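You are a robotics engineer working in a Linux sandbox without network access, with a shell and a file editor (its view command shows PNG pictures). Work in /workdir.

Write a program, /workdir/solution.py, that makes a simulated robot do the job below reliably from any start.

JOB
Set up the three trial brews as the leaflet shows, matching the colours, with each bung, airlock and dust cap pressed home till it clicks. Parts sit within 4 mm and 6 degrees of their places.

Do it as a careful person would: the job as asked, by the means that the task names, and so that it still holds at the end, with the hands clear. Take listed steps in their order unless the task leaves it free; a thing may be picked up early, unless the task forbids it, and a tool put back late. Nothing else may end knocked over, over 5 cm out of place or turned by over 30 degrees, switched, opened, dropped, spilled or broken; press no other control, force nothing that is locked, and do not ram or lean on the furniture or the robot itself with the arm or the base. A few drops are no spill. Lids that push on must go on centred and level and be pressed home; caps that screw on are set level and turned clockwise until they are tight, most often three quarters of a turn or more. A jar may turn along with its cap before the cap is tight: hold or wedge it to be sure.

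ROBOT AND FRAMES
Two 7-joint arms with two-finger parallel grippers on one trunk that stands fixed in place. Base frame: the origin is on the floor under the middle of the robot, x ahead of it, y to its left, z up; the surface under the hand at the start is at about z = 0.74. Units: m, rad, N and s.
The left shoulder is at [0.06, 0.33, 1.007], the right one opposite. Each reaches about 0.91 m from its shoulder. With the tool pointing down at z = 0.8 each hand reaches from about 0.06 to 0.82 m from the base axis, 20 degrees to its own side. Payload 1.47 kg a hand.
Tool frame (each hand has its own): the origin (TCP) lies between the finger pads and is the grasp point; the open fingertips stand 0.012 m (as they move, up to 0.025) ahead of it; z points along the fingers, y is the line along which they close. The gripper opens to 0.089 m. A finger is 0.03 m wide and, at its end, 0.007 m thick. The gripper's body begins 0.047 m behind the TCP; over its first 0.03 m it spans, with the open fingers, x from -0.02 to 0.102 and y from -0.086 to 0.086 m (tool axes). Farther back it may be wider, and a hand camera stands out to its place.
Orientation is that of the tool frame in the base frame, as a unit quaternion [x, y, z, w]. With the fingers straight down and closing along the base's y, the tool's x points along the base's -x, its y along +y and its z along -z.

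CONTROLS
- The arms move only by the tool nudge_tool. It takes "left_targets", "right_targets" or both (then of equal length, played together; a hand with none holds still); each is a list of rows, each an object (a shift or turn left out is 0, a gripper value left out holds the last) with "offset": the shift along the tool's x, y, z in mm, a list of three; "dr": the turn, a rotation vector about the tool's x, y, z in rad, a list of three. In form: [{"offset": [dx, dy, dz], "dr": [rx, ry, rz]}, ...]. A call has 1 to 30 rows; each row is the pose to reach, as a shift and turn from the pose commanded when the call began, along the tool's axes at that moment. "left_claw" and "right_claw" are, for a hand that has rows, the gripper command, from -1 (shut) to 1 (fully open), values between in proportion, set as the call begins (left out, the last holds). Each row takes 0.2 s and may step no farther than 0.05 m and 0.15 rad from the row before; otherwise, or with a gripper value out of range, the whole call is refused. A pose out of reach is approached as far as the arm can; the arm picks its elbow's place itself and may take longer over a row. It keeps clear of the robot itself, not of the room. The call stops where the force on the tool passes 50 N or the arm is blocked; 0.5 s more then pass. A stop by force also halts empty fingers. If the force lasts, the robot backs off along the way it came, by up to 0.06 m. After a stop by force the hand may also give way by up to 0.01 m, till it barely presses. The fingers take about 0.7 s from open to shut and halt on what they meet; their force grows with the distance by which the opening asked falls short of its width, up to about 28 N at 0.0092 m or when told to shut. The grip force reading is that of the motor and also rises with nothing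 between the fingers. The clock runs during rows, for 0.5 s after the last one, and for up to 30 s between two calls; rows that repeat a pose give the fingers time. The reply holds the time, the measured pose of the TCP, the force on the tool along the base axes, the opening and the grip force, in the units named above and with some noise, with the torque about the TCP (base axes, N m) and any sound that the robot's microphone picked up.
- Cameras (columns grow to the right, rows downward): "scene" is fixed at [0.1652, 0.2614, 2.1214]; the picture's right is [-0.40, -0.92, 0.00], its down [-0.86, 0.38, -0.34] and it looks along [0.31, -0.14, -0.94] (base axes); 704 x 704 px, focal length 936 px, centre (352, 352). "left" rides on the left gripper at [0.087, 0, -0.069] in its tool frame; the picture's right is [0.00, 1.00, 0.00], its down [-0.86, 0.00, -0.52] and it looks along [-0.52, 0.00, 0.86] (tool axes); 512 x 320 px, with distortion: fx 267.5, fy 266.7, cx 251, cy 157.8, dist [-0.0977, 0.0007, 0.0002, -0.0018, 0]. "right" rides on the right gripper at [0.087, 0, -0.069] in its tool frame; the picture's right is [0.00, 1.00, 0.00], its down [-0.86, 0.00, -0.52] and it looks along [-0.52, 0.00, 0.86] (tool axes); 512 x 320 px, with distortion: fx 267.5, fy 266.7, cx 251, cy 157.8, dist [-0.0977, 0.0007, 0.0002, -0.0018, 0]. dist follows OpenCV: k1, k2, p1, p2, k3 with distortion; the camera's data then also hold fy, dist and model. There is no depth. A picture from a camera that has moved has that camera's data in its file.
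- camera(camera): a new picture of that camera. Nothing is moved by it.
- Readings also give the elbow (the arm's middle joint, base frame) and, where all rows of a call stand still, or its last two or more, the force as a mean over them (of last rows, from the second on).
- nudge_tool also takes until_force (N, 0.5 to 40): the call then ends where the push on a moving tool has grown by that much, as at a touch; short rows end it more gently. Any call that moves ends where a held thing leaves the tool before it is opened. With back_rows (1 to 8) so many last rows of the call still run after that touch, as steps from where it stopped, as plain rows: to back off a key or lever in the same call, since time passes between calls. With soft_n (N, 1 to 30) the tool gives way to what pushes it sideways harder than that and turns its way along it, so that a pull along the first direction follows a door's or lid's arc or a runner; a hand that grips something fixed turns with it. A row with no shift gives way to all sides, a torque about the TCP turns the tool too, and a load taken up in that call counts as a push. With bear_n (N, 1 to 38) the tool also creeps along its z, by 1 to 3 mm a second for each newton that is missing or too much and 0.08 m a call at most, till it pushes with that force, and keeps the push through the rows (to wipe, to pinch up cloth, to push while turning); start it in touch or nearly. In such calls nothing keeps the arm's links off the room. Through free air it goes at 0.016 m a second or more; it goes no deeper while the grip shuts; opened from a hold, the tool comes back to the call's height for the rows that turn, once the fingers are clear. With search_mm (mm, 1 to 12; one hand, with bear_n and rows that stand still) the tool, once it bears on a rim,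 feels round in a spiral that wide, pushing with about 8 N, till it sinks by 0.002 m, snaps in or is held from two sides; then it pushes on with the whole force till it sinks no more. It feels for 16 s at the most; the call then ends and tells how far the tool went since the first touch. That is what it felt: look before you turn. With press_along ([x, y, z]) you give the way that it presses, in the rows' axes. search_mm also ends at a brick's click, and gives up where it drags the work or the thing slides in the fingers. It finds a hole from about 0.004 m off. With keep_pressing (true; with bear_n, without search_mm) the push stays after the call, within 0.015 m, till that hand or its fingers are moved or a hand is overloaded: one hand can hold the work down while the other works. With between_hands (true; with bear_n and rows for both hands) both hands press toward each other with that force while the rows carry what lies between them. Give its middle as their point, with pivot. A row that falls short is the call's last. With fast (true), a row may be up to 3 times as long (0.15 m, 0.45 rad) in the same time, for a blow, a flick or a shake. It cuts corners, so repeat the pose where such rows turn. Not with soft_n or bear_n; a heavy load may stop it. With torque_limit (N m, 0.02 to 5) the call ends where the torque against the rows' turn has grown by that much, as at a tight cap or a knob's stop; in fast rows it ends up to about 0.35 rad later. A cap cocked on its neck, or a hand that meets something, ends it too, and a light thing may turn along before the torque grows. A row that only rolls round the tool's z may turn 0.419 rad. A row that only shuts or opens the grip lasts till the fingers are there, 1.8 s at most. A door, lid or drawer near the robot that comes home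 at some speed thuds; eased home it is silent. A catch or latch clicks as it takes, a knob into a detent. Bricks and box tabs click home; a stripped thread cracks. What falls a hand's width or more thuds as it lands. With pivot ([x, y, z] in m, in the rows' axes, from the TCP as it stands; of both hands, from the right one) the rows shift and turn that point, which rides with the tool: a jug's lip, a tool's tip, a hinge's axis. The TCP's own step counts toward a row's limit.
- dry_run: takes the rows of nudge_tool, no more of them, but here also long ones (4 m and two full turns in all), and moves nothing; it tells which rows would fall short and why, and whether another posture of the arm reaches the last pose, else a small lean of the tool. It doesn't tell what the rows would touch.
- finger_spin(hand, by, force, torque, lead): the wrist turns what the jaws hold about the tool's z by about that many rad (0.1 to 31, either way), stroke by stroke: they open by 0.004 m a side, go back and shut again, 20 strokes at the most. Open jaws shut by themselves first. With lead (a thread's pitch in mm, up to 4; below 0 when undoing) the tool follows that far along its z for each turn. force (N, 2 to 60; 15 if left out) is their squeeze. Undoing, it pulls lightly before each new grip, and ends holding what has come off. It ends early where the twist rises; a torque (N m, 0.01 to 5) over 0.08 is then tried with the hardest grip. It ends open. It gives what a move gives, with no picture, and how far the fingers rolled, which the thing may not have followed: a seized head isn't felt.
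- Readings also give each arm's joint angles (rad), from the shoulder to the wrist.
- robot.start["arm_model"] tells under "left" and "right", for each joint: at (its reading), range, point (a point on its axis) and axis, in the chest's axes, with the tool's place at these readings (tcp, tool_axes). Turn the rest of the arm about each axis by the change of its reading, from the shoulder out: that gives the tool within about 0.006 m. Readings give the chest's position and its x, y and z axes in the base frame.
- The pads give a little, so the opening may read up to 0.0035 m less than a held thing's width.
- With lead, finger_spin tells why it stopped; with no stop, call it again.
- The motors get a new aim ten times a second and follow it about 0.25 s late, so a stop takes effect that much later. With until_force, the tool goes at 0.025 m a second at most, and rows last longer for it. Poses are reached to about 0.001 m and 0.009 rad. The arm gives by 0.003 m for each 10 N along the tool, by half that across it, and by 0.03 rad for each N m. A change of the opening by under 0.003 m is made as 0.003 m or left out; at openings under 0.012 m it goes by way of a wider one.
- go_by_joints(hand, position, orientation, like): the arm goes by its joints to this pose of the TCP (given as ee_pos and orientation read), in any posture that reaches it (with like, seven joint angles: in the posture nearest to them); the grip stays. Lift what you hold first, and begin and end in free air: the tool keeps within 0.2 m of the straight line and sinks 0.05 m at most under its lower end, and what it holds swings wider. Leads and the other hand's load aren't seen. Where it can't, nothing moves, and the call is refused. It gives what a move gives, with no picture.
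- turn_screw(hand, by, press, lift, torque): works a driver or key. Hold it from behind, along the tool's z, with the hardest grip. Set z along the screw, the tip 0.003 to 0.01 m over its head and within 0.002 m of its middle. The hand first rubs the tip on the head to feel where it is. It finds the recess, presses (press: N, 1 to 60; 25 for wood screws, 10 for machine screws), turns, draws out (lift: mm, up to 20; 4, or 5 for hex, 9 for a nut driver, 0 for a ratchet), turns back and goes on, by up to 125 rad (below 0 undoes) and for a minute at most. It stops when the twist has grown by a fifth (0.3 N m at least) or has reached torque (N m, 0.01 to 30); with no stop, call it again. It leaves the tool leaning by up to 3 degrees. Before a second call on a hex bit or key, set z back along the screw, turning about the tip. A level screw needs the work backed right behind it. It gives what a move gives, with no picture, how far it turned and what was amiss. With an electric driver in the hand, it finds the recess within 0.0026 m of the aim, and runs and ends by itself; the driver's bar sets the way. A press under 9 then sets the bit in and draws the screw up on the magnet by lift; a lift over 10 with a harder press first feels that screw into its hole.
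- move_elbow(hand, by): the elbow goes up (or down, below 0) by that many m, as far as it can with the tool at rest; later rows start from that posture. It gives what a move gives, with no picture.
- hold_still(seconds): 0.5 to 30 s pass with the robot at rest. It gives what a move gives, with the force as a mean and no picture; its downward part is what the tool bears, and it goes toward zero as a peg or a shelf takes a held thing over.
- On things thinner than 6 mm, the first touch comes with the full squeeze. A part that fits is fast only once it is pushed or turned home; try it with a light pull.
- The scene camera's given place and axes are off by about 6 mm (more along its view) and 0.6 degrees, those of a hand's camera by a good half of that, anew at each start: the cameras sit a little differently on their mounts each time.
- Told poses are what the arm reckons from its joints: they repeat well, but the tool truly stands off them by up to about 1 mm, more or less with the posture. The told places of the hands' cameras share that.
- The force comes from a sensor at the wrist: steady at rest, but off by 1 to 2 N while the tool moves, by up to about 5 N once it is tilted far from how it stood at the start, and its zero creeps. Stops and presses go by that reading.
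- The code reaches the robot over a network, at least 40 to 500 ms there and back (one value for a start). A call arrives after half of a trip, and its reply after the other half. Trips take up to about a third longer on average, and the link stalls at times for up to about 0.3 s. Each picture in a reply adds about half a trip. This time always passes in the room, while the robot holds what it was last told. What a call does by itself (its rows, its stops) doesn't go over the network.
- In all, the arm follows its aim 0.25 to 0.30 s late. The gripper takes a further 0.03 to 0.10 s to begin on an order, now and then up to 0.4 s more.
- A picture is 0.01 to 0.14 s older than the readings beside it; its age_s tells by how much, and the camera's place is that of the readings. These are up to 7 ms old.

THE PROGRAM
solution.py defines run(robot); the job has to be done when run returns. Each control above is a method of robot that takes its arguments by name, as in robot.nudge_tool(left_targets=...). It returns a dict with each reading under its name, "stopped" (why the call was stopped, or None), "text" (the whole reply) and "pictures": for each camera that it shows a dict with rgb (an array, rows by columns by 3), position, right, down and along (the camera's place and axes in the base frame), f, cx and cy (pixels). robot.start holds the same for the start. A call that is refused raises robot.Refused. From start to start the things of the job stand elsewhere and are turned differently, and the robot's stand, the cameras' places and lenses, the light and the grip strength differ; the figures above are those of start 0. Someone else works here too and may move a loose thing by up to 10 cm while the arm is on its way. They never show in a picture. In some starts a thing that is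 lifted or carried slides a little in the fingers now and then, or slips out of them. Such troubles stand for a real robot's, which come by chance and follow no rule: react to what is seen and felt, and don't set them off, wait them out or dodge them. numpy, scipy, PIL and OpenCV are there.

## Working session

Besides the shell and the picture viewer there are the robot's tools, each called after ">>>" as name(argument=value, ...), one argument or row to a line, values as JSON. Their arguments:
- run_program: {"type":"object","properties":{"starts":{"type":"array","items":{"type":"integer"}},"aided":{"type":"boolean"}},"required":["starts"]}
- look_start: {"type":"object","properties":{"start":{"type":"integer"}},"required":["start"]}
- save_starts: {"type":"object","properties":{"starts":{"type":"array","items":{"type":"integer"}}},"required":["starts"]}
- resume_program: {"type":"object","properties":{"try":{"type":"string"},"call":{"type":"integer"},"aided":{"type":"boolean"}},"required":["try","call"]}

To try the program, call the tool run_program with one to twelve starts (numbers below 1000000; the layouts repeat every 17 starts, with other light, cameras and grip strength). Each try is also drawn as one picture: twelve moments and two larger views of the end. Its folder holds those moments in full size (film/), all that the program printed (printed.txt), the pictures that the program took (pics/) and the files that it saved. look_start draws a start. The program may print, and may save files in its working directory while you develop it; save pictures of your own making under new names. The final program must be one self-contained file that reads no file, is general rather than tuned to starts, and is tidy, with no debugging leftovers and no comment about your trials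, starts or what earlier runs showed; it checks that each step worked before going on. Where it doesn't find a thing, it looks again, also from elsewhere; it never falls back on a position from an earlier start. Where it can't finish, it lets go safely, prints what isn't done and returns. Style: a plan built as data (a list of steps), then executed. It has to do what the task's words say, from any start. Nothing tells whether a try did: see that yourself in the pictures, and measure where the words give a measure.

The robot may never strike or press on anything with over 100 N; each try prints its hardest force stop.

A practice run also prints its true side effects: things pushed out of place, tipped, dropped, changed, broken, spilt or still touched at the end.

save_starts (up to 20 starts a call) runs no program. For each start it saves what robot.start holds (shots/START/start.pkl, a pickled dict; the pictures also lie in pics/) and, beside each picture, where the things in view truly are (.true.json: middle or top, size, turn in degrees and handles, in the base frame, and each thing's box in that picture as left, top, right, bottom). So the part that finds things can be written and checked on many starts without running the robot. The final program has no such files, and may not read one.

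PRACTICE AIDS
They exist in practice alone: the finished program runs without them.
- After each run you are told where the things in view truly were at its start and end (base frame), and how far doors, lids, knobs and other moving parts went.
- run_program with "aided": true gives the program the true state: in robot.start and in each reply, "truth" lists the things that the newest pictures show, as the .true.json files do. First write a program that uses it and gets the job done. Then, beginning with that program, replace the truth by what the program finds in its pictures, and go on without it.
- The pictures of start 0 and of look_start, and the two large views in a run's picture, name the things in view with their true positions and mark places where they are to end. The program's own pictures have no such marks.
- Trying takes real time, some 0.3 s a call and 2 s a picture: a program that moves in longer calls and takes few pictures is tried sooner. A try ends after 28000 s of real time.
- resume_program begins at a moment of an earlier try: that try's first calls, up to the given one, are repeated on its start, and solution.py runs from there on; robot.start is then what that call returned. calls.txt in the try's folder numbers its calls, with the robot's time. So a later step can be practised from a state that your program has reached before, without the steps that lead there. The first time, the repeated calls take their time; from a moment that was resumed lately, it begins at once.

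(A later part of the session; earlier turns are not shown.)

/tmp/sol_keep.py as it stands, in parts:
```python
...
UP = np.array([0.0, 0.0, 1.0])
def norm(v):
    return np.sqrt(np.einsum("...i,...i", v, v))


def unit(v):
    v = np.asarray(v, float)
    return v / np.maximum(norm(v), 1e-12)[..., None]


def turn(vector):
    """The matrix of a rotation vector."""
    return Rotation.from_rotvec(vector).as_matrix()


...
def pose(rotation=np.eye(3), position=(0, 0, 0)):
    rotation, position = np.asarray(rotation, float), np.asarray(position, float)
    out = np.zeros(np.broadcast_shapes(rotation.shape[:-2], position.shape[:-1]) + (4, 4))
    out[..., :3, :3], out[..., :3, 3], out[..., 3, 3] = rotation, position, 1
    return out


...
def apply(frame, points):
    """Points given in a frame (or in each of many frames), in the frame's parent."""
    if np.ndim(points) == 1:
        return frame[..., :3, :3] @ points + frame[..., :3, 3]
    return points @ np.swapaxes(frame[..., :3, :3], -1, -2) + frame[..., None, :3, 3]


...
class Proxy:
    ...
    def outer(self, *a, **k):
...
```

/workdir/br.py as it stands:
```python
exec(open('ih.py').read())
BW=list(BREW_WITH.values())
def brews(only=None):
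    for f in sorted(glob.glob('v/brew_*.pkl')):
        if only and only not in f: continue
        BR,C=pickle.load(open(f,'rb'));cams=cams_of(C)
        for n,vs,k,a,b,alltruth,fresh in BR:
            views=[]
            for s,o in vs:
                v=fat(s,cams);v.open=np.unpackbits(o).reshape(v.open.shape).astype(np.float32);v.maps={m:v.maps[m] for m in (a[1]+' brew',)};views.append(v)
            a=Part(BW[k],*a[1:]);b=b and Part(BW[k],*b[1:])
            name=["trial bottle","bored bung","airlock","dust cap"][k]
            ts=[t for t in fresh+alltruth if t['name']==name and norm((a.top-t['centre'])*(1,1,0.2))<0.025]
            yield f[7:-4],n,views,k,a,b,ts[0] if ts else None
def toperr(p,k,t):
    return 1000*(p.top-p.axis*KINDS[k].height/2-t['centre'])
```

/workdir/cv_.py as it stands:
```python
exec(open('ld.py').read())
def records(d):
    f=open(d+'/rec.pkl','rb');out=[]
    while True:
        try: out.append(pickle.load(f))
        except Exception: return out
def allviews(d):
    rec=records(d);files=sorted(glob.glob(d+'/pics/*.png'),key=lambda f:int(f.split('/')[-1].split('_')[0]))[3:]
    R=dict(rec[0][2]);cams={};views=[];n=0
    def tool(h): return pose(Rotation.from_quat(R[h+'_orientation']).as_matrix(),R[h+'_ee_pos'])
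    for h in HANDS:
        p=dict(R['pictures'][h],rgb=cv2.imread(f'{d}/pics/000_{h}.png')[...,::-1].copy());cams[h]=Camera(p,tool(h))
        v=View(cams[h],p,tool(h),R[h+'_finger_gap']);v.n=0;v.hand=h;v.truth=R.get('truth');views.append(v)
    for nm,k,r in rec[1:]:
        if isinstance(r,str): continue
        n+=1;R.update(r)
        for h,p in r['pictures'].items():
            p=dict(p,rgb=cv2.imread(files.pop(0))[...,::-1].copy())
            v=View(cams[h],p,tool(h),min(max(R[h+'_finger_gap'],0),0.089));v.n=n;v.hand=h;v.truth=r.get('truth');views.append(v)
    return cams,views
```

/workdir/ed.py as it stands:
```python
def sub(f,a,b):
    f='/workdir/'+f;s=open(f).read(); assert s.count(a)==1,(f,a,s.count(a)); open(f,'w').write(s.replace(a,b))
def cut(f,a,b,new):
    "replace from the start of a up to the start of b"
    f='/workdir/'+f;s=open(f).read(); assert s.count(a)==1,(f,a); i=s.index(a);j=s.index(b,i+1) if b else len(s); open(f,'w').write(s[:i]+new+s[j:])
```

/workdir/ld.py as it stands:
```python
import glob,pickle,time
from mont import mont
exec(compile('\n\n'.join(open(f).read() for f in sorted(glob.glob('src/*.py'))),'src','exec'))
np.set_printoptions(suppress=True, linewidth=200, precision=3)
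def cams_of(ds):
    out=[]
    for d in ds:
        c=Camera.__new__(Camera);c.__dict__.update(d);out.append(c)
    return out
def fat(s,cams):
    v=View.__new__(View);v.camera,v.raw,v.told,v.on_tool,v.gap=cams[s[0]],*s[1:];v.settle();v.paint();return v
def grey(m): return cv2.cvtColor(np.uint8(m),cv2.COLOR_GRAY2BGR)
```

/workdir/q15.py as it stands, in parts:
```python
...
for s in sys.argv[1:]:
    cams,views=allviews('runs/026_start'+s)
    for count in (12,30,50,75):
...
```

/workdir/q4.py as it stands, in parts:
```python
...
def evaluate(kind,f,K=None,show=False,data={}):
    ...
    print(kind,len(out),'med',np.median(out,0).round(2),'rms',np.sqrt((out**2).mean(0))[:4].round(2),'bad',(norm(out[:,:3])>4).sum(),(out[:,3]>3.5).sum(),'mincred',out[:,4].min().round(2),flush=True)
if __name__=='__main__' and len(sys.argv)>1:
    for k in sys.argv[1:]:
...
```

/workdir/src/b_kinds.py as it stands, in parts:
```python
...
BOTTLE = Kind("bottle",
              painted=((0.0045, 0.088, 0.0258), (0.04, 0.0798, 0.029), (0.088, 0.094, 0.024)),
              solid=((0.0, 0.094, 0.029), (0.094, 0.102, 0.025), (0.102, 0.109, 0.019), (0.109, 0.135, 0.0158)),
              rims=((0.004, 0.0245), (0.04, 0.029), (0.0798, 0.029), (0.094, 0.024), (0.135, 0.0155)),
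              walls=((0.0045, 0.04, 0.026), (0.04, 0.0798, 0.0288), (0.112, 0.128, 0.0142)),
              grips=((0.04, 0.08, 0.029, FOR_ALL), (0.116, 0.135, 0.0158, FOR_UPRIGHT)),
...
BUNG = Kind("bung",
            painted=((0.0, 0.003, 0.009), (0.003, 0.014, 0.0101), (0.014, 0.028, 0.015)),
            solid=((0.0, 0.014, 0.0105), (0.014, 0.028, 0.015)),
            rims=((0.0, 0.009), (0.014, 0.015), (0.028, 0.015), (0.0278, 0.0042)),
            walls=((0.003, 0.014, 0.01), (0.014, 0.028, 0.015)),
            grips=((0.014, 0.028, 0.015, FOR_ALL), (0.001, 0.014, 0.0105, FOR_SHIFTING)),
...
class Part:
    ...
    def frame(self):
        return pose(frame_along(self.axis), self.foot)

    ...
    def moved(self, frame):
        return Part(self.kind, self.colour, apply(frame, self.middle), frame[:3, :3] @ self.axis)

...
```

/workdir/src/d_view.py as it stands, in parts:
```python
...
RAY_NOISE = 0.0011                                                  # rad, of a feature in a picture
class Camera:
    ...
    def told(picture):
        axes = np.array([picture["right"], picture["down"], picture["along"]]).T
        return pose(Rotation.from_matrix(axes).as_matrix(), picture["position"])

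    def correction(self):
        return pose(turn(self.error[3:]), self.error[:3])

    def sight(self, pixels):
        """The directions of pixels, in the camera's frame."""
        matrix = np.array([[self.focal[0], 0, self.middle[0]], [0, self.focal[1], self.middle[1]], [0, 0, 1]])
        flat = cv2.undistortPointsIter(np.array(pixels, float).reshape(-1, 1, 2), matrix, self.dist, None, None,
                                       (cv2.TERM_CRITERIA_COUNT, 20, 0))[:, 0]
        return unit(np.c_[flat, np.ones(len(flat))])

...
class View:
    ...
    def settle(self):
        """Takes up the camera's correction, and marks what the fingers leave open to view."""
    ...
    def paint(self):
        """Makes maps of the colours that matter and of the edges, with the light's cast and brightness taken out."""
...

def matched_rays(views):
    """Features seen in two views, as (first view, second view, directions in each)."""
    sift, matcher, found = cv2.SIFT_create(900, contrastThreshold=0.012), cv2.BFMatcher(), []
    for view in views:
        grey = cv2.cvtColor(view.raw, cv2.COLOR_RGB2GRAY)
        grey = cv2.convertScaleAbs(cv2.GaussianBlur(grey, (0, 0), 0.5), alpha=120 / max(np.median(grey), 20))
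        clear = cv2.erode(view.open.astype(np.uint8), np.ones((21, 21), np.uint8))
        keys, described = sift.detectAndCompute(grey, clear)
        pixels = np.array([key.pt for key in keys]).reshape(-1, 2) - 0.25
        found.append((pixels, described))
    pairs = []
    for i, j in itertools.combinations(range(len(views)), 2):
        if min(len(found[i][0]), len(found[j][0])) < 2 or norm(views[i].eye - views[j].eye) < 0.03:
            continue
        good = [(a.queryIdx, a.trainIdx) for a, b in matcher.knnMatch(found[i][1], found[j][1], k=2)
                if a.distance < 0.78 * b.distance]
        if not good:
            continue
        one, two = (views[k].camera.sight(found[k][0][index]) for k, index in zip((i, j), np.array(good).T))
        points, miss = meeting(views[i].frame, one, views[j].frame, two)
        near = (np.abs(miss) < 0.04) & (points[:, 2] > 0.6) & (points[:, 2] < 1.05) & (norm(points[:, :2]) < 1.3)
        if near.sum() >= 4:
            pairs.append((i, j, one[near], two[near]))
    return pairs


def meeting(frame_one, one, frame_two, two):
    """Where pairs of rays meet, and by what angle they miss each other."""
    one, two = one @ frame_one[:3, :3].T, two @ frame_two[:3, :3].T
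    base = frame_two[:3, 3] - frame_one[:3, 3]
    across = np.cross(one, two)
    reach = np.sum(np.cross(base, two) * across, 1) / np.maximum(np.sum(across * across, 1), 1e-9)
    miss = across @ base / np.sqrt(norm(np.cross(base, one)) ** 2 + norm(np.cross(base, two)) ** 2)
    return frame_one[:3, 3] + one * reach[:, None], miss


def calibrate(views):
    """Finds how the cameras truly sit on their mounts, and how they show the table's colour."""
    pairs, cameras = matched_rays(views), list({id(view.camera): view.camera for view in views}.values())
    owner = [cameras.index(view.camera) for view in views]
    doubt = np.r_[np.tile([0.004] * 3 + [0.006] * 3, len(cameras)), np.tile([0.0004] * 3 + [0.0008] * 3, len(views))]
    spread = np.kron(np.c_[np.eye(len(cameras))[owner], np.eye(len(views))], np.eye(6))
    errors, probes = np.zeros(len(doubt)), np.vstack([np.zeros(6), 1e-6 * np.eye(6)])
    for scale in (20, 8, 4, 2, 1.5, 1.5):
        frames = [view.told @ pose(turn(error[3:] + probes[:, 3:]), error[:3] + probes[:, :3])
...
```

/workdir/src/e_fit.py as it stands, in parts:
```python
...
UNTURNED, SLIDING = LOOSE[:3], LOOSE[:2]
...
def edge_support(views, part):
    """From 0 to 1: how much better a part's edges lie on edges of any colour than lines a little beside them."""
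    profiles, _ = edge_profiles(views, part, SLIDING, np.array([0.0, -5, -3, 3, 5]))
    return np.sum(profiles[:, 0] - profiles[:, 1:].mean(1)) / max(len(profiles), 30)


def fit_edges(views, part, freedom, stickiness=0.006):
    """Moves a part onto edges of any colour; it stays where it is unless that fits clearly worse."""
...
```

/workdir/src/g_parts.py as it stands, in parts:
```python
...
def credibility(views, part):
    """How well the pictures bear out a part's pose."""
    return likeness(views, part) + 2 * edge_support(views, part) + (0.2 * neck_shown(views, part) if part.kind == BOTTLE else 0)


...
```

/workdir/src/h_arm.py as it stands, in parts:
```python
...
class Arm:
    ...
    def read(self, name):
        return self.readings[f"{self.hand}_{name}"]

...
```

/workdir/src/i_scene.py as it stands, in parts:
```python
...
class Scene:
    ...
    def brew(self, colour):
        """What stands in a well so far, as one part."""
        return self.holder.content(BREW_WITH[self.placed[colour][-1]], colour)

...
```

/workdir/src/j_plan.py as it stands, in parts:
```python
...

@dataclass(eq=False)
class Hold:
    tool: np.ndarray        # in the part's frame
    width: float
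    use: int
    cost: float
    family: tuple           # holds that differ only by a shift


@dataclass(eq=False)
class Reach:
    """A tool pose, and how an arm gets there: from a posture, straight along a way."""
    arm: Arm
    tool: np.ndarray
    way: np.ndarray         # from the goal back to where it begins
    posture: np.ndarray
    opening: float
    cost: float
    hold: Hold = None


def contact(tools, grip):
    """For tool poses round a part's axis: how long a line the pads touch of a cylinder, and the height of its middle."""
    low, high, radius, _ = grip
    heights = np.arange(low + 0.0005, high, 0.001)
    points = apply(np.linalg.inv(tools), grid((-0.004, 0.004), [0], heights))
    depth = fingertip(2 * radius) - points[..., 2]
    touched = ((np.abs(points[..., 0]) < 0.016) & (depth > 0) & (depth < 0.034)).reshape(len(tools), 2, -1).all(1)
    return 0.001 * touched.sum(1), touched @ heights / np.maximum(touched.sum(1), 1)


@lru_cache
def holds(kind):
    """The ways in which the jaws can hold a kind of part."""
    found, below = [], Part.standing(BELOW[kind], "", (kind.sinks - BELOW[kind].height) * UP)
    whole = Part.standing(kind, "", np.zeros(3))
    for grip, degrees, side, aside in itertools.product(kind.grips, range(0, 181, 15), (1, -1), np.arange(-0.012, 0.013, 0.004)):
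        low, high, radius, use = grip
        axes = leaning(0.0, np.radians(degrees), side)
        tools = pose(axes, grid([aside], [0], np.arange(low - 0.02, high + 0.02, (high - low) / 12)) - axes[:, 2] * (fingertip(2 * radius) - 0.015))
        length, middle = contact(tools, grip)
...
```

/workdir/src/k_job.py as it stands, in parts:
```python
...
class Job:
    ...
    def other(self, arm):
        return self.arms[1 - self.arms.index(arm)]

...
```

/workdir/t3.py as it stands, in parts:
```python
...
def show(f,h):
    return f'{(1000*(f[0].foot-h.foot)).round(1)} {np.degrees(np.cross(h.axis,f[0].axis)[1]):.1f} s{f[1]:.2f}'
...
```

```bash
cd /workdir && cp -r src src_026 && cat > e1.py <<'EOF'
from ed import *
s=open('src/d_view.py').read()
a=s.index('def matched_rays');b=s.index('def meeting');c=s.index('def calibrate')
new=s[:a]+s[b:c]+'''@dataclass(eq=False)
class Features:
    """What is kept of a view to calibrate its camera."""
    camera: Camera
    told: np.ndarray
    sights: np.ndarray
    described: np.ndarray

    @classmethod
    def of(cls, view):
        grey = cv2.cvtColor(view.raw, cv2.COLOR_RGB2GRAY)
        grey = cv2.convertScaleAbs(cv2.GaussianBlur(grey, (0, 0), 0.5), alpha=120 / max(np.median(grey), 20))
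        clear = cv2.erode(view.open.astype(np.uint8), np.ones((21, 21), np.uint8))
        keys, described = cv2.SIFT_create(900, contrastThreshold=0.012).detectAndCompute(grey, clear)
        if len(keys) > 1:
            return cls(view.camera, view.told, view.camera.sight(cv2.KeyPoint_convert(keys) - 0.25), np.uint8(described))

    def shared(self, other):
        """The sights in each of two views of the features that both show."""
        found = cv2.BFMatcher().knnMatch(np.float32(self.described), np.float32(other.described), k=2)
        good = np.array([(a.queryIdx, a.trainIdx) for a, b in found if a.distance < 0.78 * b.distance], int).reshape(-1, 2)
        one, two = self.sights[good[:, 0]], other.sights[good[:, 1]]
        points, miss = meeting(self.told, one, other.told, two)
        near = (np.abs(miss) < 0.04) & (points[:, 2] > 0.6) & (points[:, 2] < 1.05) & (norm(points[:, :2]) < 1.3)
        return one[near], two[near]


class Calibration:
    """Finds how the cameras truly sit on their mounts; the better, the more views it is given."""

    ENOUGH = 40                                                     # views of one camera

    def __init__(self, cameras):
        self.cameras, self.features, self.pairs = cameras, [], []
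        self.errors = np.zeros(6 * len(cameras))                    # of each camera, then of each view

    def add(self, view):
        new = sum(old.camera is view.camera for old in self.features) < self.ENOUGH and Features.of(view)
        if new:
            for index, old in enumerate(self.features):
                if 0.03 < norm(old.told[:3, 3] - new.told[:3, 3]) < 0.6:
                    one, two = old.shared(new)
                    self.pairs += [(index, len(self.features), one, two)] * (len(one) >= 4)
            self.features.append(new)

    def solve(self):
        count, known = len(self.features), len(self.errors)
        owners = np.eye(len(self.cameras))[[self.cameras.index(own.camera) for own in self.features]]
        spread = np.kron(np.c_[owners, np.eye(count)], np.eye(6))
        doubt = np.r_[np.tile([0.004] * 3 + [0.006] * 3, len(self.cameras)), np.tile([0.0004] * 3 + [0.0008] * 3, count)]
        errors, probes = np.r_[self.errors, np.zeros(len(doubt) - known)], np.vstack([np.zeros(6), 1e-6 * np.eye(6)])
        for scale in (20, 8, 4) * (not errors.any()) + (2, 1.5, 1.5) * (len(errors) > known):
            frames = [own.told @ pose(turn(error[3:] + probes[:, 3:]), error[:3] + probes[:, :3])
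                      for own, error in zip(self.features, (spread @ errors).reshape(-1, 6))]
            normal, pull = np.zeros((len(spread), len(spread))), np.zeros(len(spread))
            for i, j, one, two in self.pairs:
                _, miss = meeting(frames[i][0], one, frames[j][0], two)
                slopes = np.array([meeting(frame, one, frames[j][0], two)[1] for frame in frames[i][1:]]
                                  + [meeting(frames[i][0], one, frame, two)[1] for frame in frames[j][1:]])
                slopes, miss = (slopes - miss) / 1e-6 / RAY_NOISE, miss / RAY_NOISE
                weight = 1 / (1 + (miss / scale) ** 2) ** 2
                own = np.r_[6 * i:6 * i + 6, 6 * j:6 * j + 6]
                normal[np.ix_(own, own)] += (slopes * weight) @ slopes.T
                pull[own] += slopes @ (weight * miss)
            errors -= np.linalg.solve(spread.T @ normal @ spread + np.diag(doubt ** -2.0),
                                      spread.T @ pull + errors / doubt ** 2)
        self.errors = errors
        for camera, error in zip(self.cameras, errors.reshape(-1, 6)):
            camera.error = error


def tune(views):
    """Takes from the first views each camera's told place on its tool, and how it shows the table's colour."""
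    for camera in {view.camera for view in views}:
        own = [view for view in views if view.camera is camera]
        mounts = np.array([view.on_tool for view in own])
        camera.on_tool = pose(Rotation.from_matrix(mounts[:, :3, :3]).mean().as_matrix(), mounts[:, :3, 3].mean(0))
        pixels = np.concatenate([view.raw[view.open > 0][::7] for view in own]).astype(float)
        red, green, blue = pixels.T
        camera.table_colour = np.median(pixels[(green > 0.95 * red) & (green > 1.15 * blue) & (green > 60)], 0)
    for view in views:
        view.settle()
        view.paint()
'''
open('src/d_view.py','w').write(new)
EOF
python3 e1.py; cat > q16.py <<'EOF'
exec(open('br.py').read());exec(open('cv_.py').read())
import sys
def fit_brew(near,brew):
    rocking = np.c_[np.eye(3)[:2] * brew.kind.height / 2, np.eye(3)[:2]]
    fits = [fit_edges(near, brew, np.vstack([0.1 * SLIDING, 0.02 * UNTURNED[2:], lean * rocking])) for lean in (0.02, 0.08) if near]
    scores = [credibility(near, fit) - penalty for fit, penalty in zip(fits, (0, 0.12))]
    return fits[np.argmax(scores)]
for s in sys.argv[1:]:
    cams,views=allviews('runs/026_start'+s);cal=Calibration(list(cams.values()));i=0;T=0;E=[];hist=[]
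    for v in views[:12]: cal.add(v)
    cal.solve();i=12;first=[c.error.copy() for c in cal.cameras]
    for d,n,vs,k,a,b,t in brews('start'+s+'.'):
        t0=time.process_time()
        while views[i].n<n-30: cal.add(views[i]);i+=1
        cal.solve();T+=time.process_time()-t0
        h=int(np.argmin([norm(c.error-vs[0].camera.error) if 0 else norm(f-vs[0].camera.error) for c,f in zip(cal.cameras,first)]))
        hist.append((n,[c.error.copy() for c in cal.cameras]))
        if not(t and b): continue
        for v in vs: v.frame=v.told@cal.cameras[h].correction();v.eye=v.frame[:3,3]
        c=fit_brew(vs,a);E.append(np.r_[toperr(b,k,t),toperr(c,k,t),edge_support(vs,c)])
        if norm(E[-1][:2])>3 or norm(E[-1][3:5])>2.5: print('  ',n,k,E[-1].round(1))
    pickle.dump(hist,open(f'v/cal_026_start{s}.pkl','wb'))
    E=np.array(E);print(s,len(E),'rms before',np.sqrt((E[:,:3]**2).mean(0)).round(2),'after',np.sqrt((E[:,3:6]**2).mean(0)).round(2),'cpu',round(T),len(cal.pairs),[np.round(1000*c.error,1).tolist() for c in cal.cameras],flush=True)
EOF
(OMP_NUM_THREADS=1 python3 q16.py 17 19 29 18 22 > v/l1.txt 2>&1 &); OMP_NUM_THREADS=1 timeout 550 python3 q16.py 24 33 28 23 27; sleep 15; cat v/l1.txt
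```

```text
   398 1 [0.5 5.  1.7 0.2 2.7 1.7 0.3]
   437 1 [-0.4  5.5  1.7 -0.4  3.5  1.6  0.3]
   511 1 [-0.4  5.5  1.7 -0.6  2.8  1.7  0.3]
   590 1 [-0.1  4.9  1.6 -0.1  3.   1.7  0.3]
24 18 rms before [0.72 2.55 0.84] after [0.47 1.61 0.85] cpu 28 814 [[-0.3, 0.9, -0.9, 1.3, -3.4, 5.4], [3.5, -1.6, 7.5, 7.5, 4.6, -4.3]]
33 12 rms before [0.62 1.41 0.47] after [0.37 1.02 0.55] cpu 25 822 [[2.0, -0.3, -9.4, 3.8, -1.8, 2.6], [2.2, -2.2, 3.8, -1.2, -1.3, -1.2]]
28 13 rms before [0.91 0.59 0.72] after [1.12 0.87 0.58] cpu 25 981 [[-0.8, -1.7, 1.9, 6.9, 6.1, -0.7], [-1.9, -0.6, -1.2, -0.6, 6.8, -5.2]]
23 13 rms before [0.56 0.55 0.31] after [0.44 0.47 0.29] cpu 26 799 [[5.6, -2.3, 4.7, 7.3, -1.3, 4.2], [0.2, -0.8, 4.7, 1.4, -1.8, 3.3]]
27 12 rms before [0.82 0.54 0.26] after [0.87 0.4  0.26] cpu 28 1205 [[-1.0, 0.9, -1.4, -9.6, -0.8, 3.1], [-0.8, -2.1, 1.8, -4.3, 6.6, 3.0]]
   247 0 [-0.4 -3.4  1.3  0.2 -2.4  1.3  0.2]
   321 0 [-0.8 -3.1  1.6 -0.6 -2.6  1.4  0.2]
17 16 rms before [1.14 1.77 1.  ] after [0.59 1.27 0.9 ] cpu 25 750 [[-1.0, 4.4, -3.3, 0.9, 1.6, 3.8], [-0.1, -2.9, 3.8, 0.6, -1.5, -0.4]]
19 14 rms before [1.08 0.81 0.66] after [1.01 0.68 0.71] cpu 29 933 [[1.7, 1.2, 3.4, -2.0, 3.7, -0.4], [1.6, -0.5, 5.4, -6.8, -4.8, 6.7]]
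   250 0 [-1.2  2.1  1.1 -1.4  2.4  1.2  0.3]
   454 1 [-1.8  1.2  1.5 -2.1  1.9  1.6  0.3]
29 13 rms before [1.23 1.06 0.65] after [1.09 1.17 0.65] cpu 31 1014 [[1.0, 4.5, 2.7, -3.4, 8.5, 3.9], [2.9, 0.2, 2.3, -0.2, 0.3, -5.4]]
18 12 rms before [0.8  0.56 0.56] after [0.91 0.61 0.53] cpu 32 959 [[1.2, 1.8, -9.5, 2.7, 2.6, -6.6], [0.1, -3.1, 0.1, -3.5, -3.6, -2.4]]
22 13 rms before [0.85 0.66 0.53] after [0.62 0.95 0.45] cpu 20 937 [[-1.9, 2.3, 7.4, -3.7, -3.8, 2.1], [4.6, -3.0, 2.0, -2.9, 0.9, 7.9]]
```

```bash
cd /workdir && cat > q17.py <<'EOF'
exec(open('q4.py').read().split("if __name__")[0])
def variant(sy=0.0005,ss=0.0,clear=0.08,apply_sight=False):
  def f(view, held):
    part, jaws = held.moved(view.tool), view.tool[:3, 1]
    if part.kind == BUNG:
        squash = np.eye(3) + (min(view.gap / 0.0305, 1) - 1) * np.outer(jaws, jaws)
        view = copy.copy(view)
        view.eye = part.middle + np.linalg.solve(squash, view.eye - part.middle)
        view.frame = pose(squash @ view.frame[:3, :3], view.eye)
    sight, lever = unit(part.middle - view.eye), part.middle - apply(view.tool, 0.012 * UP)
    ways = np.array([np.r_[np.cross(jaws, sight), 0, 0, 0], np.r_[jaws, 0, 0, 0],
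                     np.r_[np.cross(jaws, lever), np.cross(jaws, part.axis)], np.r_[sight, 0, 0, 0]])
    trimmed = fit_edges([view], part, ways[:3] * np.array([[0.0015], [sy], [0.02]]))
    rival = fit_edges([view], trimmed, ways * np.array([[0.0007], [0.0005], [0.01],[ss]])) if ss else trimmed
    slid = fit_edges([view], part, ways * np.array([[0.006], [sy], [0.15], [0.005]]), 0.003)
    clearly = 0.12 if part.kind == BOTTLE else clear
    best = slid if edge_support([view], slid) > edge_support([view], rival) + clearly else trimmed
    return best.moved(np.linalg.inv(view.tool))
  return f
for k in sys.argv[1:]:
    for kw in ({},dict(sy=0.001),dict(ss=0.002),dict(sy=0.001,ss=0.002),dict(sy=0.001,ss=0.002,clear=0.05)):
        print(kw);evaluate(k,variant(**kw),show=True)
EOF
(OMP_NUM_THREADS=1 python3 q17.py bung airlock > v/l1.txt 2>&1 &); OMP_NUM_THREADS=1 timeout 550 python3 q17.py "dust cap"; sleep 100; cat v/l1.txt
```

```text
{}
   020_start15 1246 red dust cap [-1.3  0.9 -0.4] 6 -> [-1.3  0.9 -0.4] 6
   026_start17 615 blue dust cap [-0.3  0.3 -0.6] 0 -> [ 2.7  1.8 -4.8] 13
   026_start17 619 blue dust cap [ 2.4  2.3 -5.4] -13 -> [ 2.4  2.2 -5.4] -13
   026_start17 623 blue dust cap [ 2.6  1.4 -4.7] -13 -> [ 2.6  1.4 -4.7] -13
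   026_start17 658 blue dust cap [ 1.6  1.8 -4.2] -15 -> [ 3.9  1.6 -6.2] -11
   026_start17 662 blue dust cap [ 3.   1.5 -5.9] -11 -> [ 3.   1.5 -5.9] -11
   026_start17 741 blue dust cap [ 3.9  0.8 -5.8] -18 -> [ 3.8  0.8 -5.9] -18
   026_start17 745 blue dust cap [ 3.8  1.4 -6.3] -18 -> [ 3.8  1.5 -6.2] -18
   026_start17 824 blue dust cap [ 3.7  1.9 -6.4] -17 -> [ 3.7  1.9 -6.4] -17
   026_start17 828 blue dust cap [ 3.3  1.4 -5.7] -17 -> [ 3.3  1.5 -5.7] -17
   026_start17 938 blue dust cap [-1.3 -0.3  0.9] 0 -> [-2.6 -0.   2.5] -5
   026_start17 1014 blue dust cap [ 2.3  0.6 -3.2] -1 -> [ 2.3  0.6 -3.3] -1
dust cap 209 med [-0.2  -0.48  0.26  0.34  1.67] rms [1.77 1.01 0.96 3.17] bad 10 11 mincred 0.92
{'sy': 0.001}
   020_start15 1246 red dust cap [-1.3  1.  -0.4] 6 -> [-1.3  1.  -0.4] 6
   026_start17 615 blue dust cap [-0.3  0.3 -0.6] 0 -> [ 2.4  1.6 -3.8] 5
   026_start17 619 blue dust cap [ 2.1  2.1 -4.4] -5 -> [ 1.9  2.  -4.6] -5
   026_start17 623 blue dust cap [ 2.1  1.2 -3.8] -5 -> [ 2.1  1.2 -3.9] -5
   026_start17 658 blue dust cap [ 1.1  1.6 -3.4] -7 -> [ 3.6  1.5 -5.4] -5
   026_start17 662 blue dust cap [ 2.7  1.4 -5.1] -5 -> [ 2.6  1.3 -5.1] -5
   026_start17 741 blue dust cap [ 3.5  0.7 -5.1] -12 -> [ 3.5  0.8 -5.1] -12
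   026_start17 745 blue dust cap [ 3.5  1.4 -5.5] -12 -> [ 3.4  1.5 -5.5] -12
   026_start17 824 blue dust cap [ 3.3  1.9 -5.7] -11 -> [ 3.3  1.9 -5.6] -11
   026_start17 828 blue dust cap [ 2.9  1.4 -5. ] -11 -> [ 2.9  1.4 -5. ] -11
   026_start17 938 blue dust cap [-1.3 -0.3  0.9] 0 -> [-2.6 -0.   2.5] -6
   026_start17 1011 blue dust cap [ 2.3  0.5 -3.1] -1 -> [ 2.4  0.2 -3.2] 2
   026_start17 1014 blue dust cap [ 2.5  0.4 -3.2] 1 -> [ 2.4  0.4 -3.2] 1
dust cap 209 med [-0.26 -0.49  0.28  0.33  1.67] rms [1.65 0.98 0.95 1.94] bad 11 11 mincred 0.92
{'ss': 0.002}
   020_start15 1246 red dust cap [-1.3  0.9 -0.4] 6 -> [-1.3  0.9 -0.4] 6
   026_start17 662 blue dust cap [-1.8  1.2  0.9] -3 -> [-1.8  1.2  0.9] -4
   026_start17 741 blue dust cap [-0.9  0.5  1. ] -10 -> [-0.9  0.5  1. ] -10
   026_start17 745 blue dust cap [-1.   1.2  0.6] -10 -> [-0.9  1.2  0.6] -10
   026_start17 824 blue dust cap [-1.1  1.6  0.5] -9 -> [-1.1  1.6  0.4] -9
   026_start17 828 blue dust cap [-1.5  1.1  1.1] -9 -> [-1.5  1.1  1. ] -9
   026_start17 1014 blue dust cap [ 2.3  0.6 -3.2] -1 -> [ 2.3  0.6 -3.3] -1
   026_start24 873 red dust cap [-0.6 -0.2  7.2] 0 -> [-4.5 -0.1  3.8] 3
dust cap 209 med [-0.15 -0.46  0.26  0.33  1.67] rms [1.28 0.94 0.93 1.59] bad 2 6 mincred 0.92
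{'sy': 0.001, 'ss': 0.002}
   020_start15 1246 red dust cap [-1.3  1.  -0.4] 6 -> [-1.3  1.  -0.4] 6
   026_start17 741 blue dust cap [-0.8  0.5  1.1] -9 -> [-0.8  0.5  1.1] -9
   026_start17 745 blue dust cap [-0.9  1.2  0.7] -9 -> [-0.9  1.2  0.7] -9
   026_start17 824 blue dust cap [-1.   1.6  0.5] -8 -> [-1.1  1.6  0.5] -8
   026_start17 828 blue dust cap [-1.5  1.1  1.1] -8 -> [-1.5  1.2  1.2] -8
   026_start17 1011 blue dust cap [ 2.3  0.5 -3.1] -1 -> [ 2.4  0.2 -3.2] 2
   026_start17 1014 blue dust cap [ 2.5  0.4 -3.2] 1 -> [ 2.4  0.4 -3.2] 1
   026_start24 873 red dust cap [-0.6 -0.1  7.2] 0 -> [-4.5 -0.1  3.9] 3
dust cap 209 med [-0.16 -0.44  0.28  0.33  1.67] rms [1.27 0.93 0.94 1.38] bad 3 5 mincred 0.92
{'sy': 0.001, 'ss': 0.002, 'clear': 0.05}
   026_start17 741 blue dust cap [-0.8  0.5  1.1] -9 -> [-0.8  0.5  1.1] -9
   026_start17 745 blue dust cap [-0.9  1.2  0.7] -9 -> [-0.9  1.2  0.7] -9
   026_start17 824 blue dust cap [-1.   1.6  0.5] -8 -> [-1.1  1.6  0.5] -8
   026_start17 828 blue dust cap [-1.5  1.1  1.1] -8 -> [-1.5  1.2  1.2] -8
   026_start17 1011 blue dust cap [ 2.3  0.5 -3.1] -1 -> [ 2.4  0.2 -3.2] 2
   026_start17 1014 blue dust cap [ 2.5  0.4 -3.2] 1 -> [ 2.4  0.4 -3.2] 1
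   026_start24 873 red dust cap [-0.6 -0.1  7.2] 0 -> [-4.5 -0.1  3.9] 3
dust cap 209 med [-0.16 -0.44  0.28  0.33  1.67] rms [1.28 0.93 0.94 1.33] bad 3 4 mincred 0.92
{}
   019_start11 266 yellow bung [-5.4  1.1 -0.1] -3 -> [-4.   0.9  1.7] -3
   020_start12 263 red bung [-5.6  2.5 -0.2] -2 -> [-3.3  2.5  2.8] -2
   020_start13 296 blue bung [-4.8  1.4  7. ] -2 -> [-7.8  1.4  4. ] 1
   020_start9 193 red bung [-5.5 -0.9  7. ] -2 -> [-8.7 -1.   3.8] 2
   026_start24 286 yellow bung [0.6 0.5 6.9] 0 -> [-3.2  0.2  3. ] 0
   026_start29 314 yellow bung [0.6 1.5 6.5] 0 -> [-2.8  1.7  3. ] 2
bung 210 med [ 0.08 -0.29  0.41  1.11  1.23] rms [1.63 0.89 1.04 1.43] bad 6 0 mincred 0.67
{'sy': 0.001}
   019_start11 266 yellow bung [-5.4  1.1 -0.1] -2 -> [-4.   0.9  1.8] -3
   020_start12 263 red bung [-5.6  2.6 -0.2] -2 -> [-3.3  2.6  2.7] -2
   020_start13 296 blue bung [-4.8  1.5  6.9] -2 -> [-4.   1.4  0.4] 3
   020_start15 347 blue bung [0.9 1.1 8.9] -4 -> [-2.3  1.2  3.2] 4
   020_start9 193 red bung [-5.5 -0.9  7.1] -2 -> [-8.6 -0.9  4. ] 1
   026_start24 286 yellow bung [0.5 0.4 6.9] 0 -> [-3.2  0.2  3. ] 0
   026_start28 198 yellow bung [-1.6  0.3 -2.9] 0 -> [-0.1  0.5 -2. ] -9
   026_start29 246 red bung [-1.3  0.1  4. ] -1 -> [-1.3  0.2  4. ] -1
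   026_start29 314 yellow bung [0.8 1.5 6.1] 1 -> [-2.7  1.3  3. ] 2
bung 210 med [ 0.08 -0.29  0.43  0.93  1.23] rms [1.6  0.88 1.03 1.43] bad 8 2 mincred 0.66
{'ss': 0.002}
   019_start11 266 yellow bung [-5.4  1.1 -0.1] -3 -> [-4.   0.9  1.7] -3
   019_start11 335 red bung [-1.4  1.1  6.4] 2 -> [-3.8  1.1  3.4] -2
   020_start12 263 red bung [-5.6  2.5 -0.2] -2 -> [-3.3  2.5  2.8] -2
   020_start13 296 blue bung [-4.8  1.4  7. ] -2 -> [-7.8  1.4  4. ] 1
   020_start9 193 red bung [-5.5 -0.9  7. ] -2 -> [-8.7 -1.   3.8] 2
   026_start19 347 blue bung [-0.3  0.4  8.8] 1 -> [-5.2  0.8  4.9] 3
   026_start22 286 blue bung [-0.2 -0.5  8.2] 1 -> [-4.9 -0.3  4.5] 3
   026_start23 264 red bung [-2.5 -0.1  7.1] -2 -> [-4.1 -0.1  5. ] 0
   026_start24 286 yellow bung [0.6 0.5 6.9] 0 -> [-3.2  0.2  3. ] 0
   026_start28 255 yellow bung [-9.3  0.8 -0. ] -1 -> [-6.5  0.7  3.5] -1
   026_start29 314 yellow bung [0.6 1.5 6.5] 0 -> [-2.8  1.7  3. ] 2
bung 210 med [-0.03 -0.31  0.41  1.06  1.23] rms [1.84 0.9  1.04 1.38] bad 11 0 mincred 0.61
{'sy': 0.001, 'ss': 0.002}
   019_start11 266 yellow bung [-5.4  1.1 -0.1] -2 -> [-4.   0.9  1.8] -3
   019_start11 335 red bung [-1.4  1.1  6.3] 1 -> [-4.   0.8  3.3] -1
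   020_start12 263 red bung [-5.6  2.6 -0.2] -2 -> [-3.3  2.6  2.7] -2
   020_start13 296 blue bung [-4.8  1.5  6.9] -2 -> [-7.7  1.5  4.1] 1
   020_start9 193 red bung [-5.5 -0.9  7.1] -2 -> [-8.6 -0.9  4. ] 1
   026_start19 347 blue bung [-0.2  0.6  8.7] 0 -> [-5.3  0.8  5. ] 4
   026_start22 286 blue bung [-0.1 -0.5  8.2] 1 -> [-4.9 -0.3  4.5] 3
   026_start23 264 red bung [-2.8 -0.2  7.4] 1 -> [-5.7 -0.5  4.3] -1
   026_start24 286 yellow bung [0.5 0.4 6.9] 0 -> [-3.2  0.2  3. ] 0
   026_start28 198 yellow bung [-1.6  0.3 -2.9] 0 -> [-0.1  0.5 -2. ] -9
   026_start28 255 yellow bung [-9.3  0.8 -0.1] -1 -> [-6.5  0.7  3.5] -1
   026_start29 314 yellow bung [0.8 1.5 6.1] 1 -> [-2.7  1.3  3. ] 2
bung 210 med [-0.01 -0.33  0.43  0.87  1.22] rms [1.85 0.89 1.04 1.38] bad 11 2 mincred 0.62
{'sy': 0.001, 'ss': 0.002, 'clear': 0.05}
   019_start11 266 yellow bung [-5.4  1.1 -0.1] -2 -> [-4.   0.9  1.8] -3
   019_start11 335 red bung [-1.4  1.1  6.3] 1 -> [-4.   0.8  3.3] -1
   020_start12 263 red bung [-5.6  2.6 -0.2] -2 -> [-3.3  2.6  2.7] -2
   020_start13 266 blue bung [-2.  -0.5 -1.2] 0 -> [ 0.4  1.1 -3.4] 6
   020_start13 270 blue bung [ 1.8  1.7 -3.6] 2 -> [ 1.9  1.6 -3.5] 2
   020_start13 296 blue bung [-2.6  1.7  4.4] 2 -> [-5.2  1.4  1.8] 2
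   020_start15 347 blue bung [0.9 1.1 8.9] -4 -> [-4.   1.1  5.4] 0
   020_start9 172 red bung [-1.2 -0.6 -0.6] -2 -> [ 0.7 -0.7 -3. ] 4
   020_start9 193 red bung [-3.6 -0.9  4.6] 4 -> [-6.7 -1.   1.5] 6
   026_start18 240 red bung [ 0.1 -0.   0.2] 0 -> [ 2.3  0.7 -4. ] 8
   026_start18 243 red bung [ 2.   0.6 -4.3] 6 -> [ 2.   0.5 -4.3] 6
   026_start18 248 red bung [ 2.1  0.8 -3.1] 6 -> [ 2.   0.8 -3.1] 6
   026_start19 347 blue bung [-1.3  0.6  9.6] 2 -> [-6.6  0.9  5.7] 2
   026_start22 223 yellow bung [-3.1 -0.7  2.9] 2 -> [-3.1 -0.6  2.9] 2
   026_start22 286 blue bung [-0.1 -0.5  8.2] 1 -> [-4.9 -0.3  4.5] 3
   026_start23 264 red bung [-2.8 -0.2  7.4] 1 -> [-5.7 -0.5  4.3] -1
   026_start24 286 yellow bung [-1.7  0.3  9.7] 0 -> [-5.2 -0.2  5.9] 1
   026_start28 198 yellow bung [-1.6  0.3 -2.9] 0 -> [-0.1  0.5 -2. ] -9
   026_start28 255 yellow bung [-9.3  0.8 -0.1] -1 -> [-6.5  0.7  3.5] -1
   026_start29 246 red bung [-1.3  0.1  4. ] -1 -> [-1.3  0.2  4. ] -1
   026_start29 314 yellow bung [0.8 1.5 6.1] 1 -> [-2.7  1.3  3. ] 2
bung 210 med [-0.03 -0.34  0.43  0.94  1.23] rms [2.09 0.92 1.04 1.7 ] bad 17 7 mincred 0.62
{}
   019_start8 430 yellow airlock [-0.7  3.8 -1.5] 0 -> [-0.3  3.9 -1.3] 0
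   019_start8 465 yellow airlock [-4.4  2.3  0.4] 3 -> [-4.4  2.5  0.4] 0
   019_start8 503 yellow airlock [-4.   2.2  0.3] 0 -> [-4.1  2.2  0.3] 0
   020_start12 394 yellow airlock [ 2.7  0.9 -3.6] 0 -> [ 2.8  1.4 -3.7] 1
   026_start17 64 yellow airlock [-2.7  1.1 -3.3] 1 -> [-1.1  1.8 -4.2] -1
   026_start19 448 red airlock [ 3.8  1.5 -0.4] -1 -> [ 3.8  1.5 -0.4] -1
   026_start29 454 yellow airlock [-2.1  0.7  3.4] 0 -> [-2.   0.7  3.4] 0
airlock 229 med [ 0.07 -0.62  0.67  0.65  1.26] rms [1.48 1.15 1.1  0.83] bad 7 0 mincred 0.43
{'sy': 0.001}
   019_start8 430 yellow airlock [-0.7  3.8 -1.5] 0 -> [-0.4  4.  -1.2] 0
   019_start8 465 yellow airlock [-4.4  2.3  0.4] 3 -> [-4.4  2.5  0.5] 0
   019_start8 503 yellow airlock [-4.   2.1  0.4] 0 -> [-4.1  2.1  0.3] 0
   020_start12 394 yellow airlock [ 2.7  0.9 -3.6] 0 -> [ 2.8  1.5 -3.7] 1
   026_start17 64 yellow airlock [-2.7  1.1 -3.3] 1 -> [-1.1  1.8 -4.3] -1
   026_start19 448 red airlock [ 3.8  1.5 -0.4] -1 -> [ 3.7  1.5 -0.4] -1
   026_start29 454 yellow airlock [-2.   0.8  3.4] 0 -> [-2.   0.8  3.4] 0
airlock 229 med [ 0.09 -0.63  0.7   0.64  1.26] rms [1.46 1.16 1.11 0.81] bad 7 0 mincred 0.43
{'ss': 0.002}
   019_start7 408 yellow airlock [-5.1  1.2 -0.3] -1 -> [-3.8  1.7  1.1] 2
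   019_start7 412 yellow airlock [-3.7  1.1  1.2] 2 -> [-3.8  1.   1.1] 2
   019_start8 430 yellow airlock [-0.7  3.8 -1.5] 0 -> [-0.3  3.9 -1.3] 0
   019_start8 465 yellow airlock [-4.4  2.3  0.4] 3 -> [-4.4  2.5  0.4] 0
   019_start8 503 yellow airlock [-4.   2.2  0.3] 0 -> [-4.1  2.2  0.3] 0
   020_start12 394 yellow airlock [ 2.7  0.9 -3.6] 0 -> [ 2.8  1.4 -3.7] 1
   020_start9 329 red airlock [ 3.7 -0.8 -1.4] 0 -> [ 3.5 -0.7 -1.8] 1
   026_start17 64 yellow airlock [-2.7  1.1 -3.3] 1 -> [-1.1  1.8 -4.2] -1
   026_start19 448 red airlock [ 3.8  1.5 -0.4] -1 -> [ 3.8  1.5 -0.4] -1
   026_start29 454 yellow airlock [-2.1  0.7  3.4] 0 -> [-2.   0.7  3.4] 0
airlock 229 med [ 0.01 -0.62  0.67  0.68  1.24] rms [1.44 1.16 1.1  0.84] bad 10 0 mincred 0.43
{'sy': 0.001, 'ss': 0.002}
   019_start7 408 yellow airlock [-5.1  1.3 -0.4] -1 -> [-3.8  1.9  1.1] 2
   019_start7 412 yellow airlock [-3.6  1.3  1.2] 2 -> [-3.7  1.2  1.1] 1
   019_start8 430 yellow airlock [-0.7  3.8 -1.5] 0 -> [-0.4  4.  -1.2] 0
   019_start8 465 yellow airlock [-4.4  2.3  0.4] 3 -> [-4.4  2.5  0.5] 0
   019_start8 503 yellow airlock [-4.   2.1  0.4] 0 -> [-4.1  2.1  0.3] 0
   020_start12 394 yellow airlock [ 2.7  0.9 -3.6] 0 -> [ 2.8  1.5 -3.7] 1
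   026_start17 64 yellow airlock [-2.7  1.1 -3.3] 1 -> [-1.1  1.8 -4.3] -1
   026_start19 448 red airlock [ 3.8  1.5 -0.4] -1 -> [ 3.7  1.5 -0.4] -1
   026_start29 454 yellow airlock [-2.   0.8  3.4] 0 -> [-2.   0.8  3.4] 0
airlock 229 med [ 0.05 -0.63  0.7   0.64  1.24] rms [1.44 1.16 1.11 0.82] bad 9 0 mincred 0.43
{'sy': 0.001, 'ss': 0.002, 'clear': 0.05}
   019_start7 408 yellow airlock [-5.1  1.3 -0.4] -1 -> [-3.8  1.9  1.1] 2
   019_start7 412 yellow airlock [-3.6  1.3  1.2] 2 -> [-3.7  1.2  1.1] 1
   019_start8 430 yellow airlock [-0.7  3.8 -1.5] 0 -> [-0.4  4.  -1.2] 0
   019_start8 465 yellow airlock [-4.4  2.3  0.4] 3 -> [-4.4  2.5  0.5] 0
   019_start8 503 yellow airlock [-4.   2.1  0.4] 0 -> [-4.1  2.1  0.3] 0
   020_start12 394 yellow airlock [ 2.7  0.9 -3.6] 0 -> [ 2.8  1.5 -3.7] 1
   026_start17 64 yellow airlock [-2.7  1.1 -3.3] 1 -> [-1.1  1.8 -4.3] -1
   026_start19 448 red airlock [ 3.8  1.5 -0.4] -1 -> [ 3.7  1.5 -0.4] -1
   026_start29 454 yellow airlock [-2.   0.8  3.4] 0 -> [-2.   0.8  3.4] 0
airlock 229 med [ 0.   -0.61  0.7   0.65  1.24] rms [1.44 1.16 1.11 0.83] bad 9 0 mincred 0.43
```

```bash
cd /workdir && awk '$1>=90 && $1<=200' runs/026_start18/log.txt | cut -c1-220 | head -30; grep -n "stop" runs/026_start29/calls.log | grep -v until_force | cut -c1-330; grep -i "force" runs/026_start29/printed.txt | head
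```

```text
  90   156  = look_past blue bottle at [0.347, 0.067, 0.881] lean 0.1 az 117 | ERR [-1.2, -0.7, -0.1] tilt 0 in hand [6.3, 0.5, 2.8] [ 0.965 -0.    -0.262] gap 0.0572
  97   167  = look_past blue bottle at [0.526, 0.396, 0.881] lean 0.1 az -70 | ERR [-1.8, -0.2, -0.2] tilt 0 in hand [6.2, 0.5, 2.8] [ 0.965 -0.    -0.261] gap 0.0572
 105   181  = probe 26.0 off [0.0, 0.3] F [3.2, -1.1, -0.9]
 107   183 place yellow bottle
 119   197  = prepare yellow bottle at [0.605, 0.203, 0.783] lean 76.0 az -92 | ERR [-0.8, -0.3, -1.0] tilt 76 cred 1.38  1.9 l fam(0.04, 90, 1) c1.2(h0.5) lean20 az-140 op74
 131   211  = look_past yellow bottle at [0.604, 0.204, 0.858] lean 76.0 az -92 | ERR [-0.7, -0.2, -0.6] tilt 76 in hand [6.2, 0.4, 5.5] [ 1.     0.    -0.004] gap 0.0577
 131   211  = take gap 0.0577 in hand [6.2, 0.4, 5.5] [ 1.     0.    -0.004]
 131   211  = replan l fam() c1.2(h0.0) lean90 az-90 op75
 131   211  TROUBLE in insert : there is no way to look at the yellow dot
 131   211 recover 
 132   212  set_aside 
 132   212   = replan l fam() c0.2(h0.0) lean0 az90 op75
 137   222 place yellow bottle
 146   231  = prepare yellow bottle at [0.423, 0.249, 0.768] lean 89.9 az -90 | ERR [-0.3, 0.2, -0.9] tilt 90 cred 1.42  0.1 l fam(0.04, 60, 1) c0.6(h0.3) lean30 az90 op74
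 157   244  = look_past yellow bottle at [0.422, 0.248, 0.843] lean 89.5 az -90 | ERR [-1.2, -1.0, -0.8] tilt 90 in hand [7.7, 0.3, 4.9] [ 0.863  0.    -0.505] gap 0.0577
 157   244  = take gap 0.0577 in hand [7.7, 0.3, 4.9] [ 0.863  0.    -0.505]
 157   244  = replan l fam() c0.5(h0.0) lean60 az-105 op75
 163   251  = look_past yellow bottle at [0.582, 0.328, 0.89] lean 0.3 az -69 | ERR [-1.7, -0.1, 0.8] tilt 1 in hand [7.7, 0.3, 4.9] [ 0.863  0.    -0.506] gap 0.0577
 168   258  = look_past yellow bottle at [0.447, 0.187, 0.89] lean 0.5 az 36 | ERR [-1.2, -1.0, -0.4] tilt 1 in hand [7.4, 0.3, 4.6] [ 0.867  0.    -0.498] gap 0.0577
 174   272  = probe 25.8 off [0.3, 0.5] F [-1.7, 0.1, -3.9]
 176   275 place red bottle
 189   291  = prepare red bottle at [0.697, 0.479, 0.818] lean 0.0 az 0 | ERR [-1.1, -0.3, 0.5] tilt 0 cred 1.02  -0.5 l fam(0.116, 30, 1) c0.3(h0.1) lean30 az30 op48
266:334 446.7 nudge_tool left 1 [-1.1, -0.9, 4.0] {} -> [0.4354, 0.0013, 0.9285] F[-0.7, 0.4, 1.9] M[-0.02, 0.0, -0.02] gap 0.0211 stopped in row 1 (left hand): the force on the tool passed its limit at 50 N (the readings are from after the stop); the commanded pose is now the measured one snap
```

```bash
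cd /workdir && awk '$1>=326 && $1<=338' runs/026_start29/calls.log | cut -c1-200; for d in runs/026_start*; do grep -h "snap" $d/calls.log | sed 's/.*F\[\([^]]*\)\].*/\1/' | awk -F, '{printf "%s ",$3}'; echo; done
```

```text
326 435.9 nudge_tool left 1 [0, 0, 0] {'left_claw': -0.5056179775280899} -> [0.3284, 0.0178, 0.9795] F[-0.2, 0.1, 0.2] M[-0.03, -0.04, -0.01] gap 0.0216  
327 438.9 go_by_joints left   {} -> [0.435, 0.0019, 1.0032] F[0.0, 0.0, 0.2] M[0.0, -0.01, -0.01] gap 0.0216  
328 440.1 nudge_tool left 3 [0.1, 0.7, 53.1] {} -> [0.4352, 0.0011, 0.9502] F[0.0, 0.1, 0.6] M[-0.03, 0.0, -0.02] gap 0.0216  
329 442.2 nudge_tool left 7 [0.3, -0.3, 26.1] {'until_force': 6} -> [0.4353, 0.0009, 0.9329] F[0.2, -0.3, 0.9] M[0.02, 0.0, -0.01] gap 0.0216 stopped in row 7 (left hand): the force on the tool change
330 443.0 nudge_tool left 1 [0.0, -0.0, 4.0] {} -> [0.4355, 0.0006, 0.9329] F[-1.4, 1.1, 7.0] M[0.14, 0.05, -0.01] gap 0.0216  
331 443.8 nudge_tool left 1 [-0.4, -0.8, 4.0] {} -> [0.4356, 0.0004, 0.9328] F[-1.3, 1.5, 12.0] M[0.22, 0.04, 0.0] gap 0.0221  
332 444.7 nudge_tool left 1 [-0.4, -1.0, 4.0] {} -> [0.4358, 0.0011, 0.9321] F[-1.6, 2.2, 16.8] M[0.27, 0.02, -0.04] gap 0.0221  
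333 445.5 nudge_tool left 1 [-0.7, -0.8, 4.0] {} -> [0.436, 0.0014, 0.9319] F[-2.6, 2.5, 22.1] M[0.22, 0.12, -0.01] gap 0.0221  
334 446.7 nudge_tool left 1 [-1.1, -0.9, 4.0] {} -> [0.4354, 0.0013, 0.9285] F[-0.7, 0.4, 1.9] M[-0.02, 0.0, -0.02] gap 0.0211 stopped in row 1 (left hand): the force on the tool passed its limit at 5
335 447.5 nudge_tool left 1 [0.0, -0.0, 0.0] {} -> [0.4353, 0.0014, 0.9285] F[-0.6, 0.4, 1.5] M[-0.01, 0.02, -0.02] gap 0.0211  
336 448.9 nudge_tool left 3 [0.2, 0.5, -75.0] {} -> [0.4349, 0.0019, 1.0032] F[0.0, 0.1, 0.2] M[-0.01, 0.0, -0.02] gap 0.0216  
337 451.5 go_by_joints left   {} -> [0.2802, 0.3307, 1.1269] F[0.5, 0.0, 0.3] M[-0.01, 0.07, -0.01] gap 0.0216  
338 453.7 go_by_joints right   {} -> [0.5003, -0.2534, 0.8679] F[-1.2, 0.4, -1.2] M[-0.06, -0.12, 0.0] gap 0.0464  
 17.6  25.0  17.3  26.2  24.7  21.1  16.8  22.4  22.6 
 18.0  25.0  22.7  30.7  30.6  24.7  15.1  17.3  23.8 
 18.6  22.4  31.8  25.3  26.0  23.0  19.7  21.2  28.6 
 21.2  23.4  27.1  22.3  19.7  22.5  23.6  18.7  14.2 
 18.5  25.1  17.1  18.2  21.0  31.7  11.6  18.1  21.4 
 15.8  23.7  21.0  32.1  32.7  20.8  22.8  27.2  19.7 
 18.0  22.7  20.9  21.7  26.0  21.7  24.9  19.9  15.9 
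 28.0  24.2  18.6  24.8  22.7  23.1  22.6  13.8  22.1 
 14.1  1.9  25.3  32.7  11.9  32.3  17.4  26.1  23.2 
 14.6  20.9  20.2  26.8  24.8  23.0  17.6  16.1  16.5 
```

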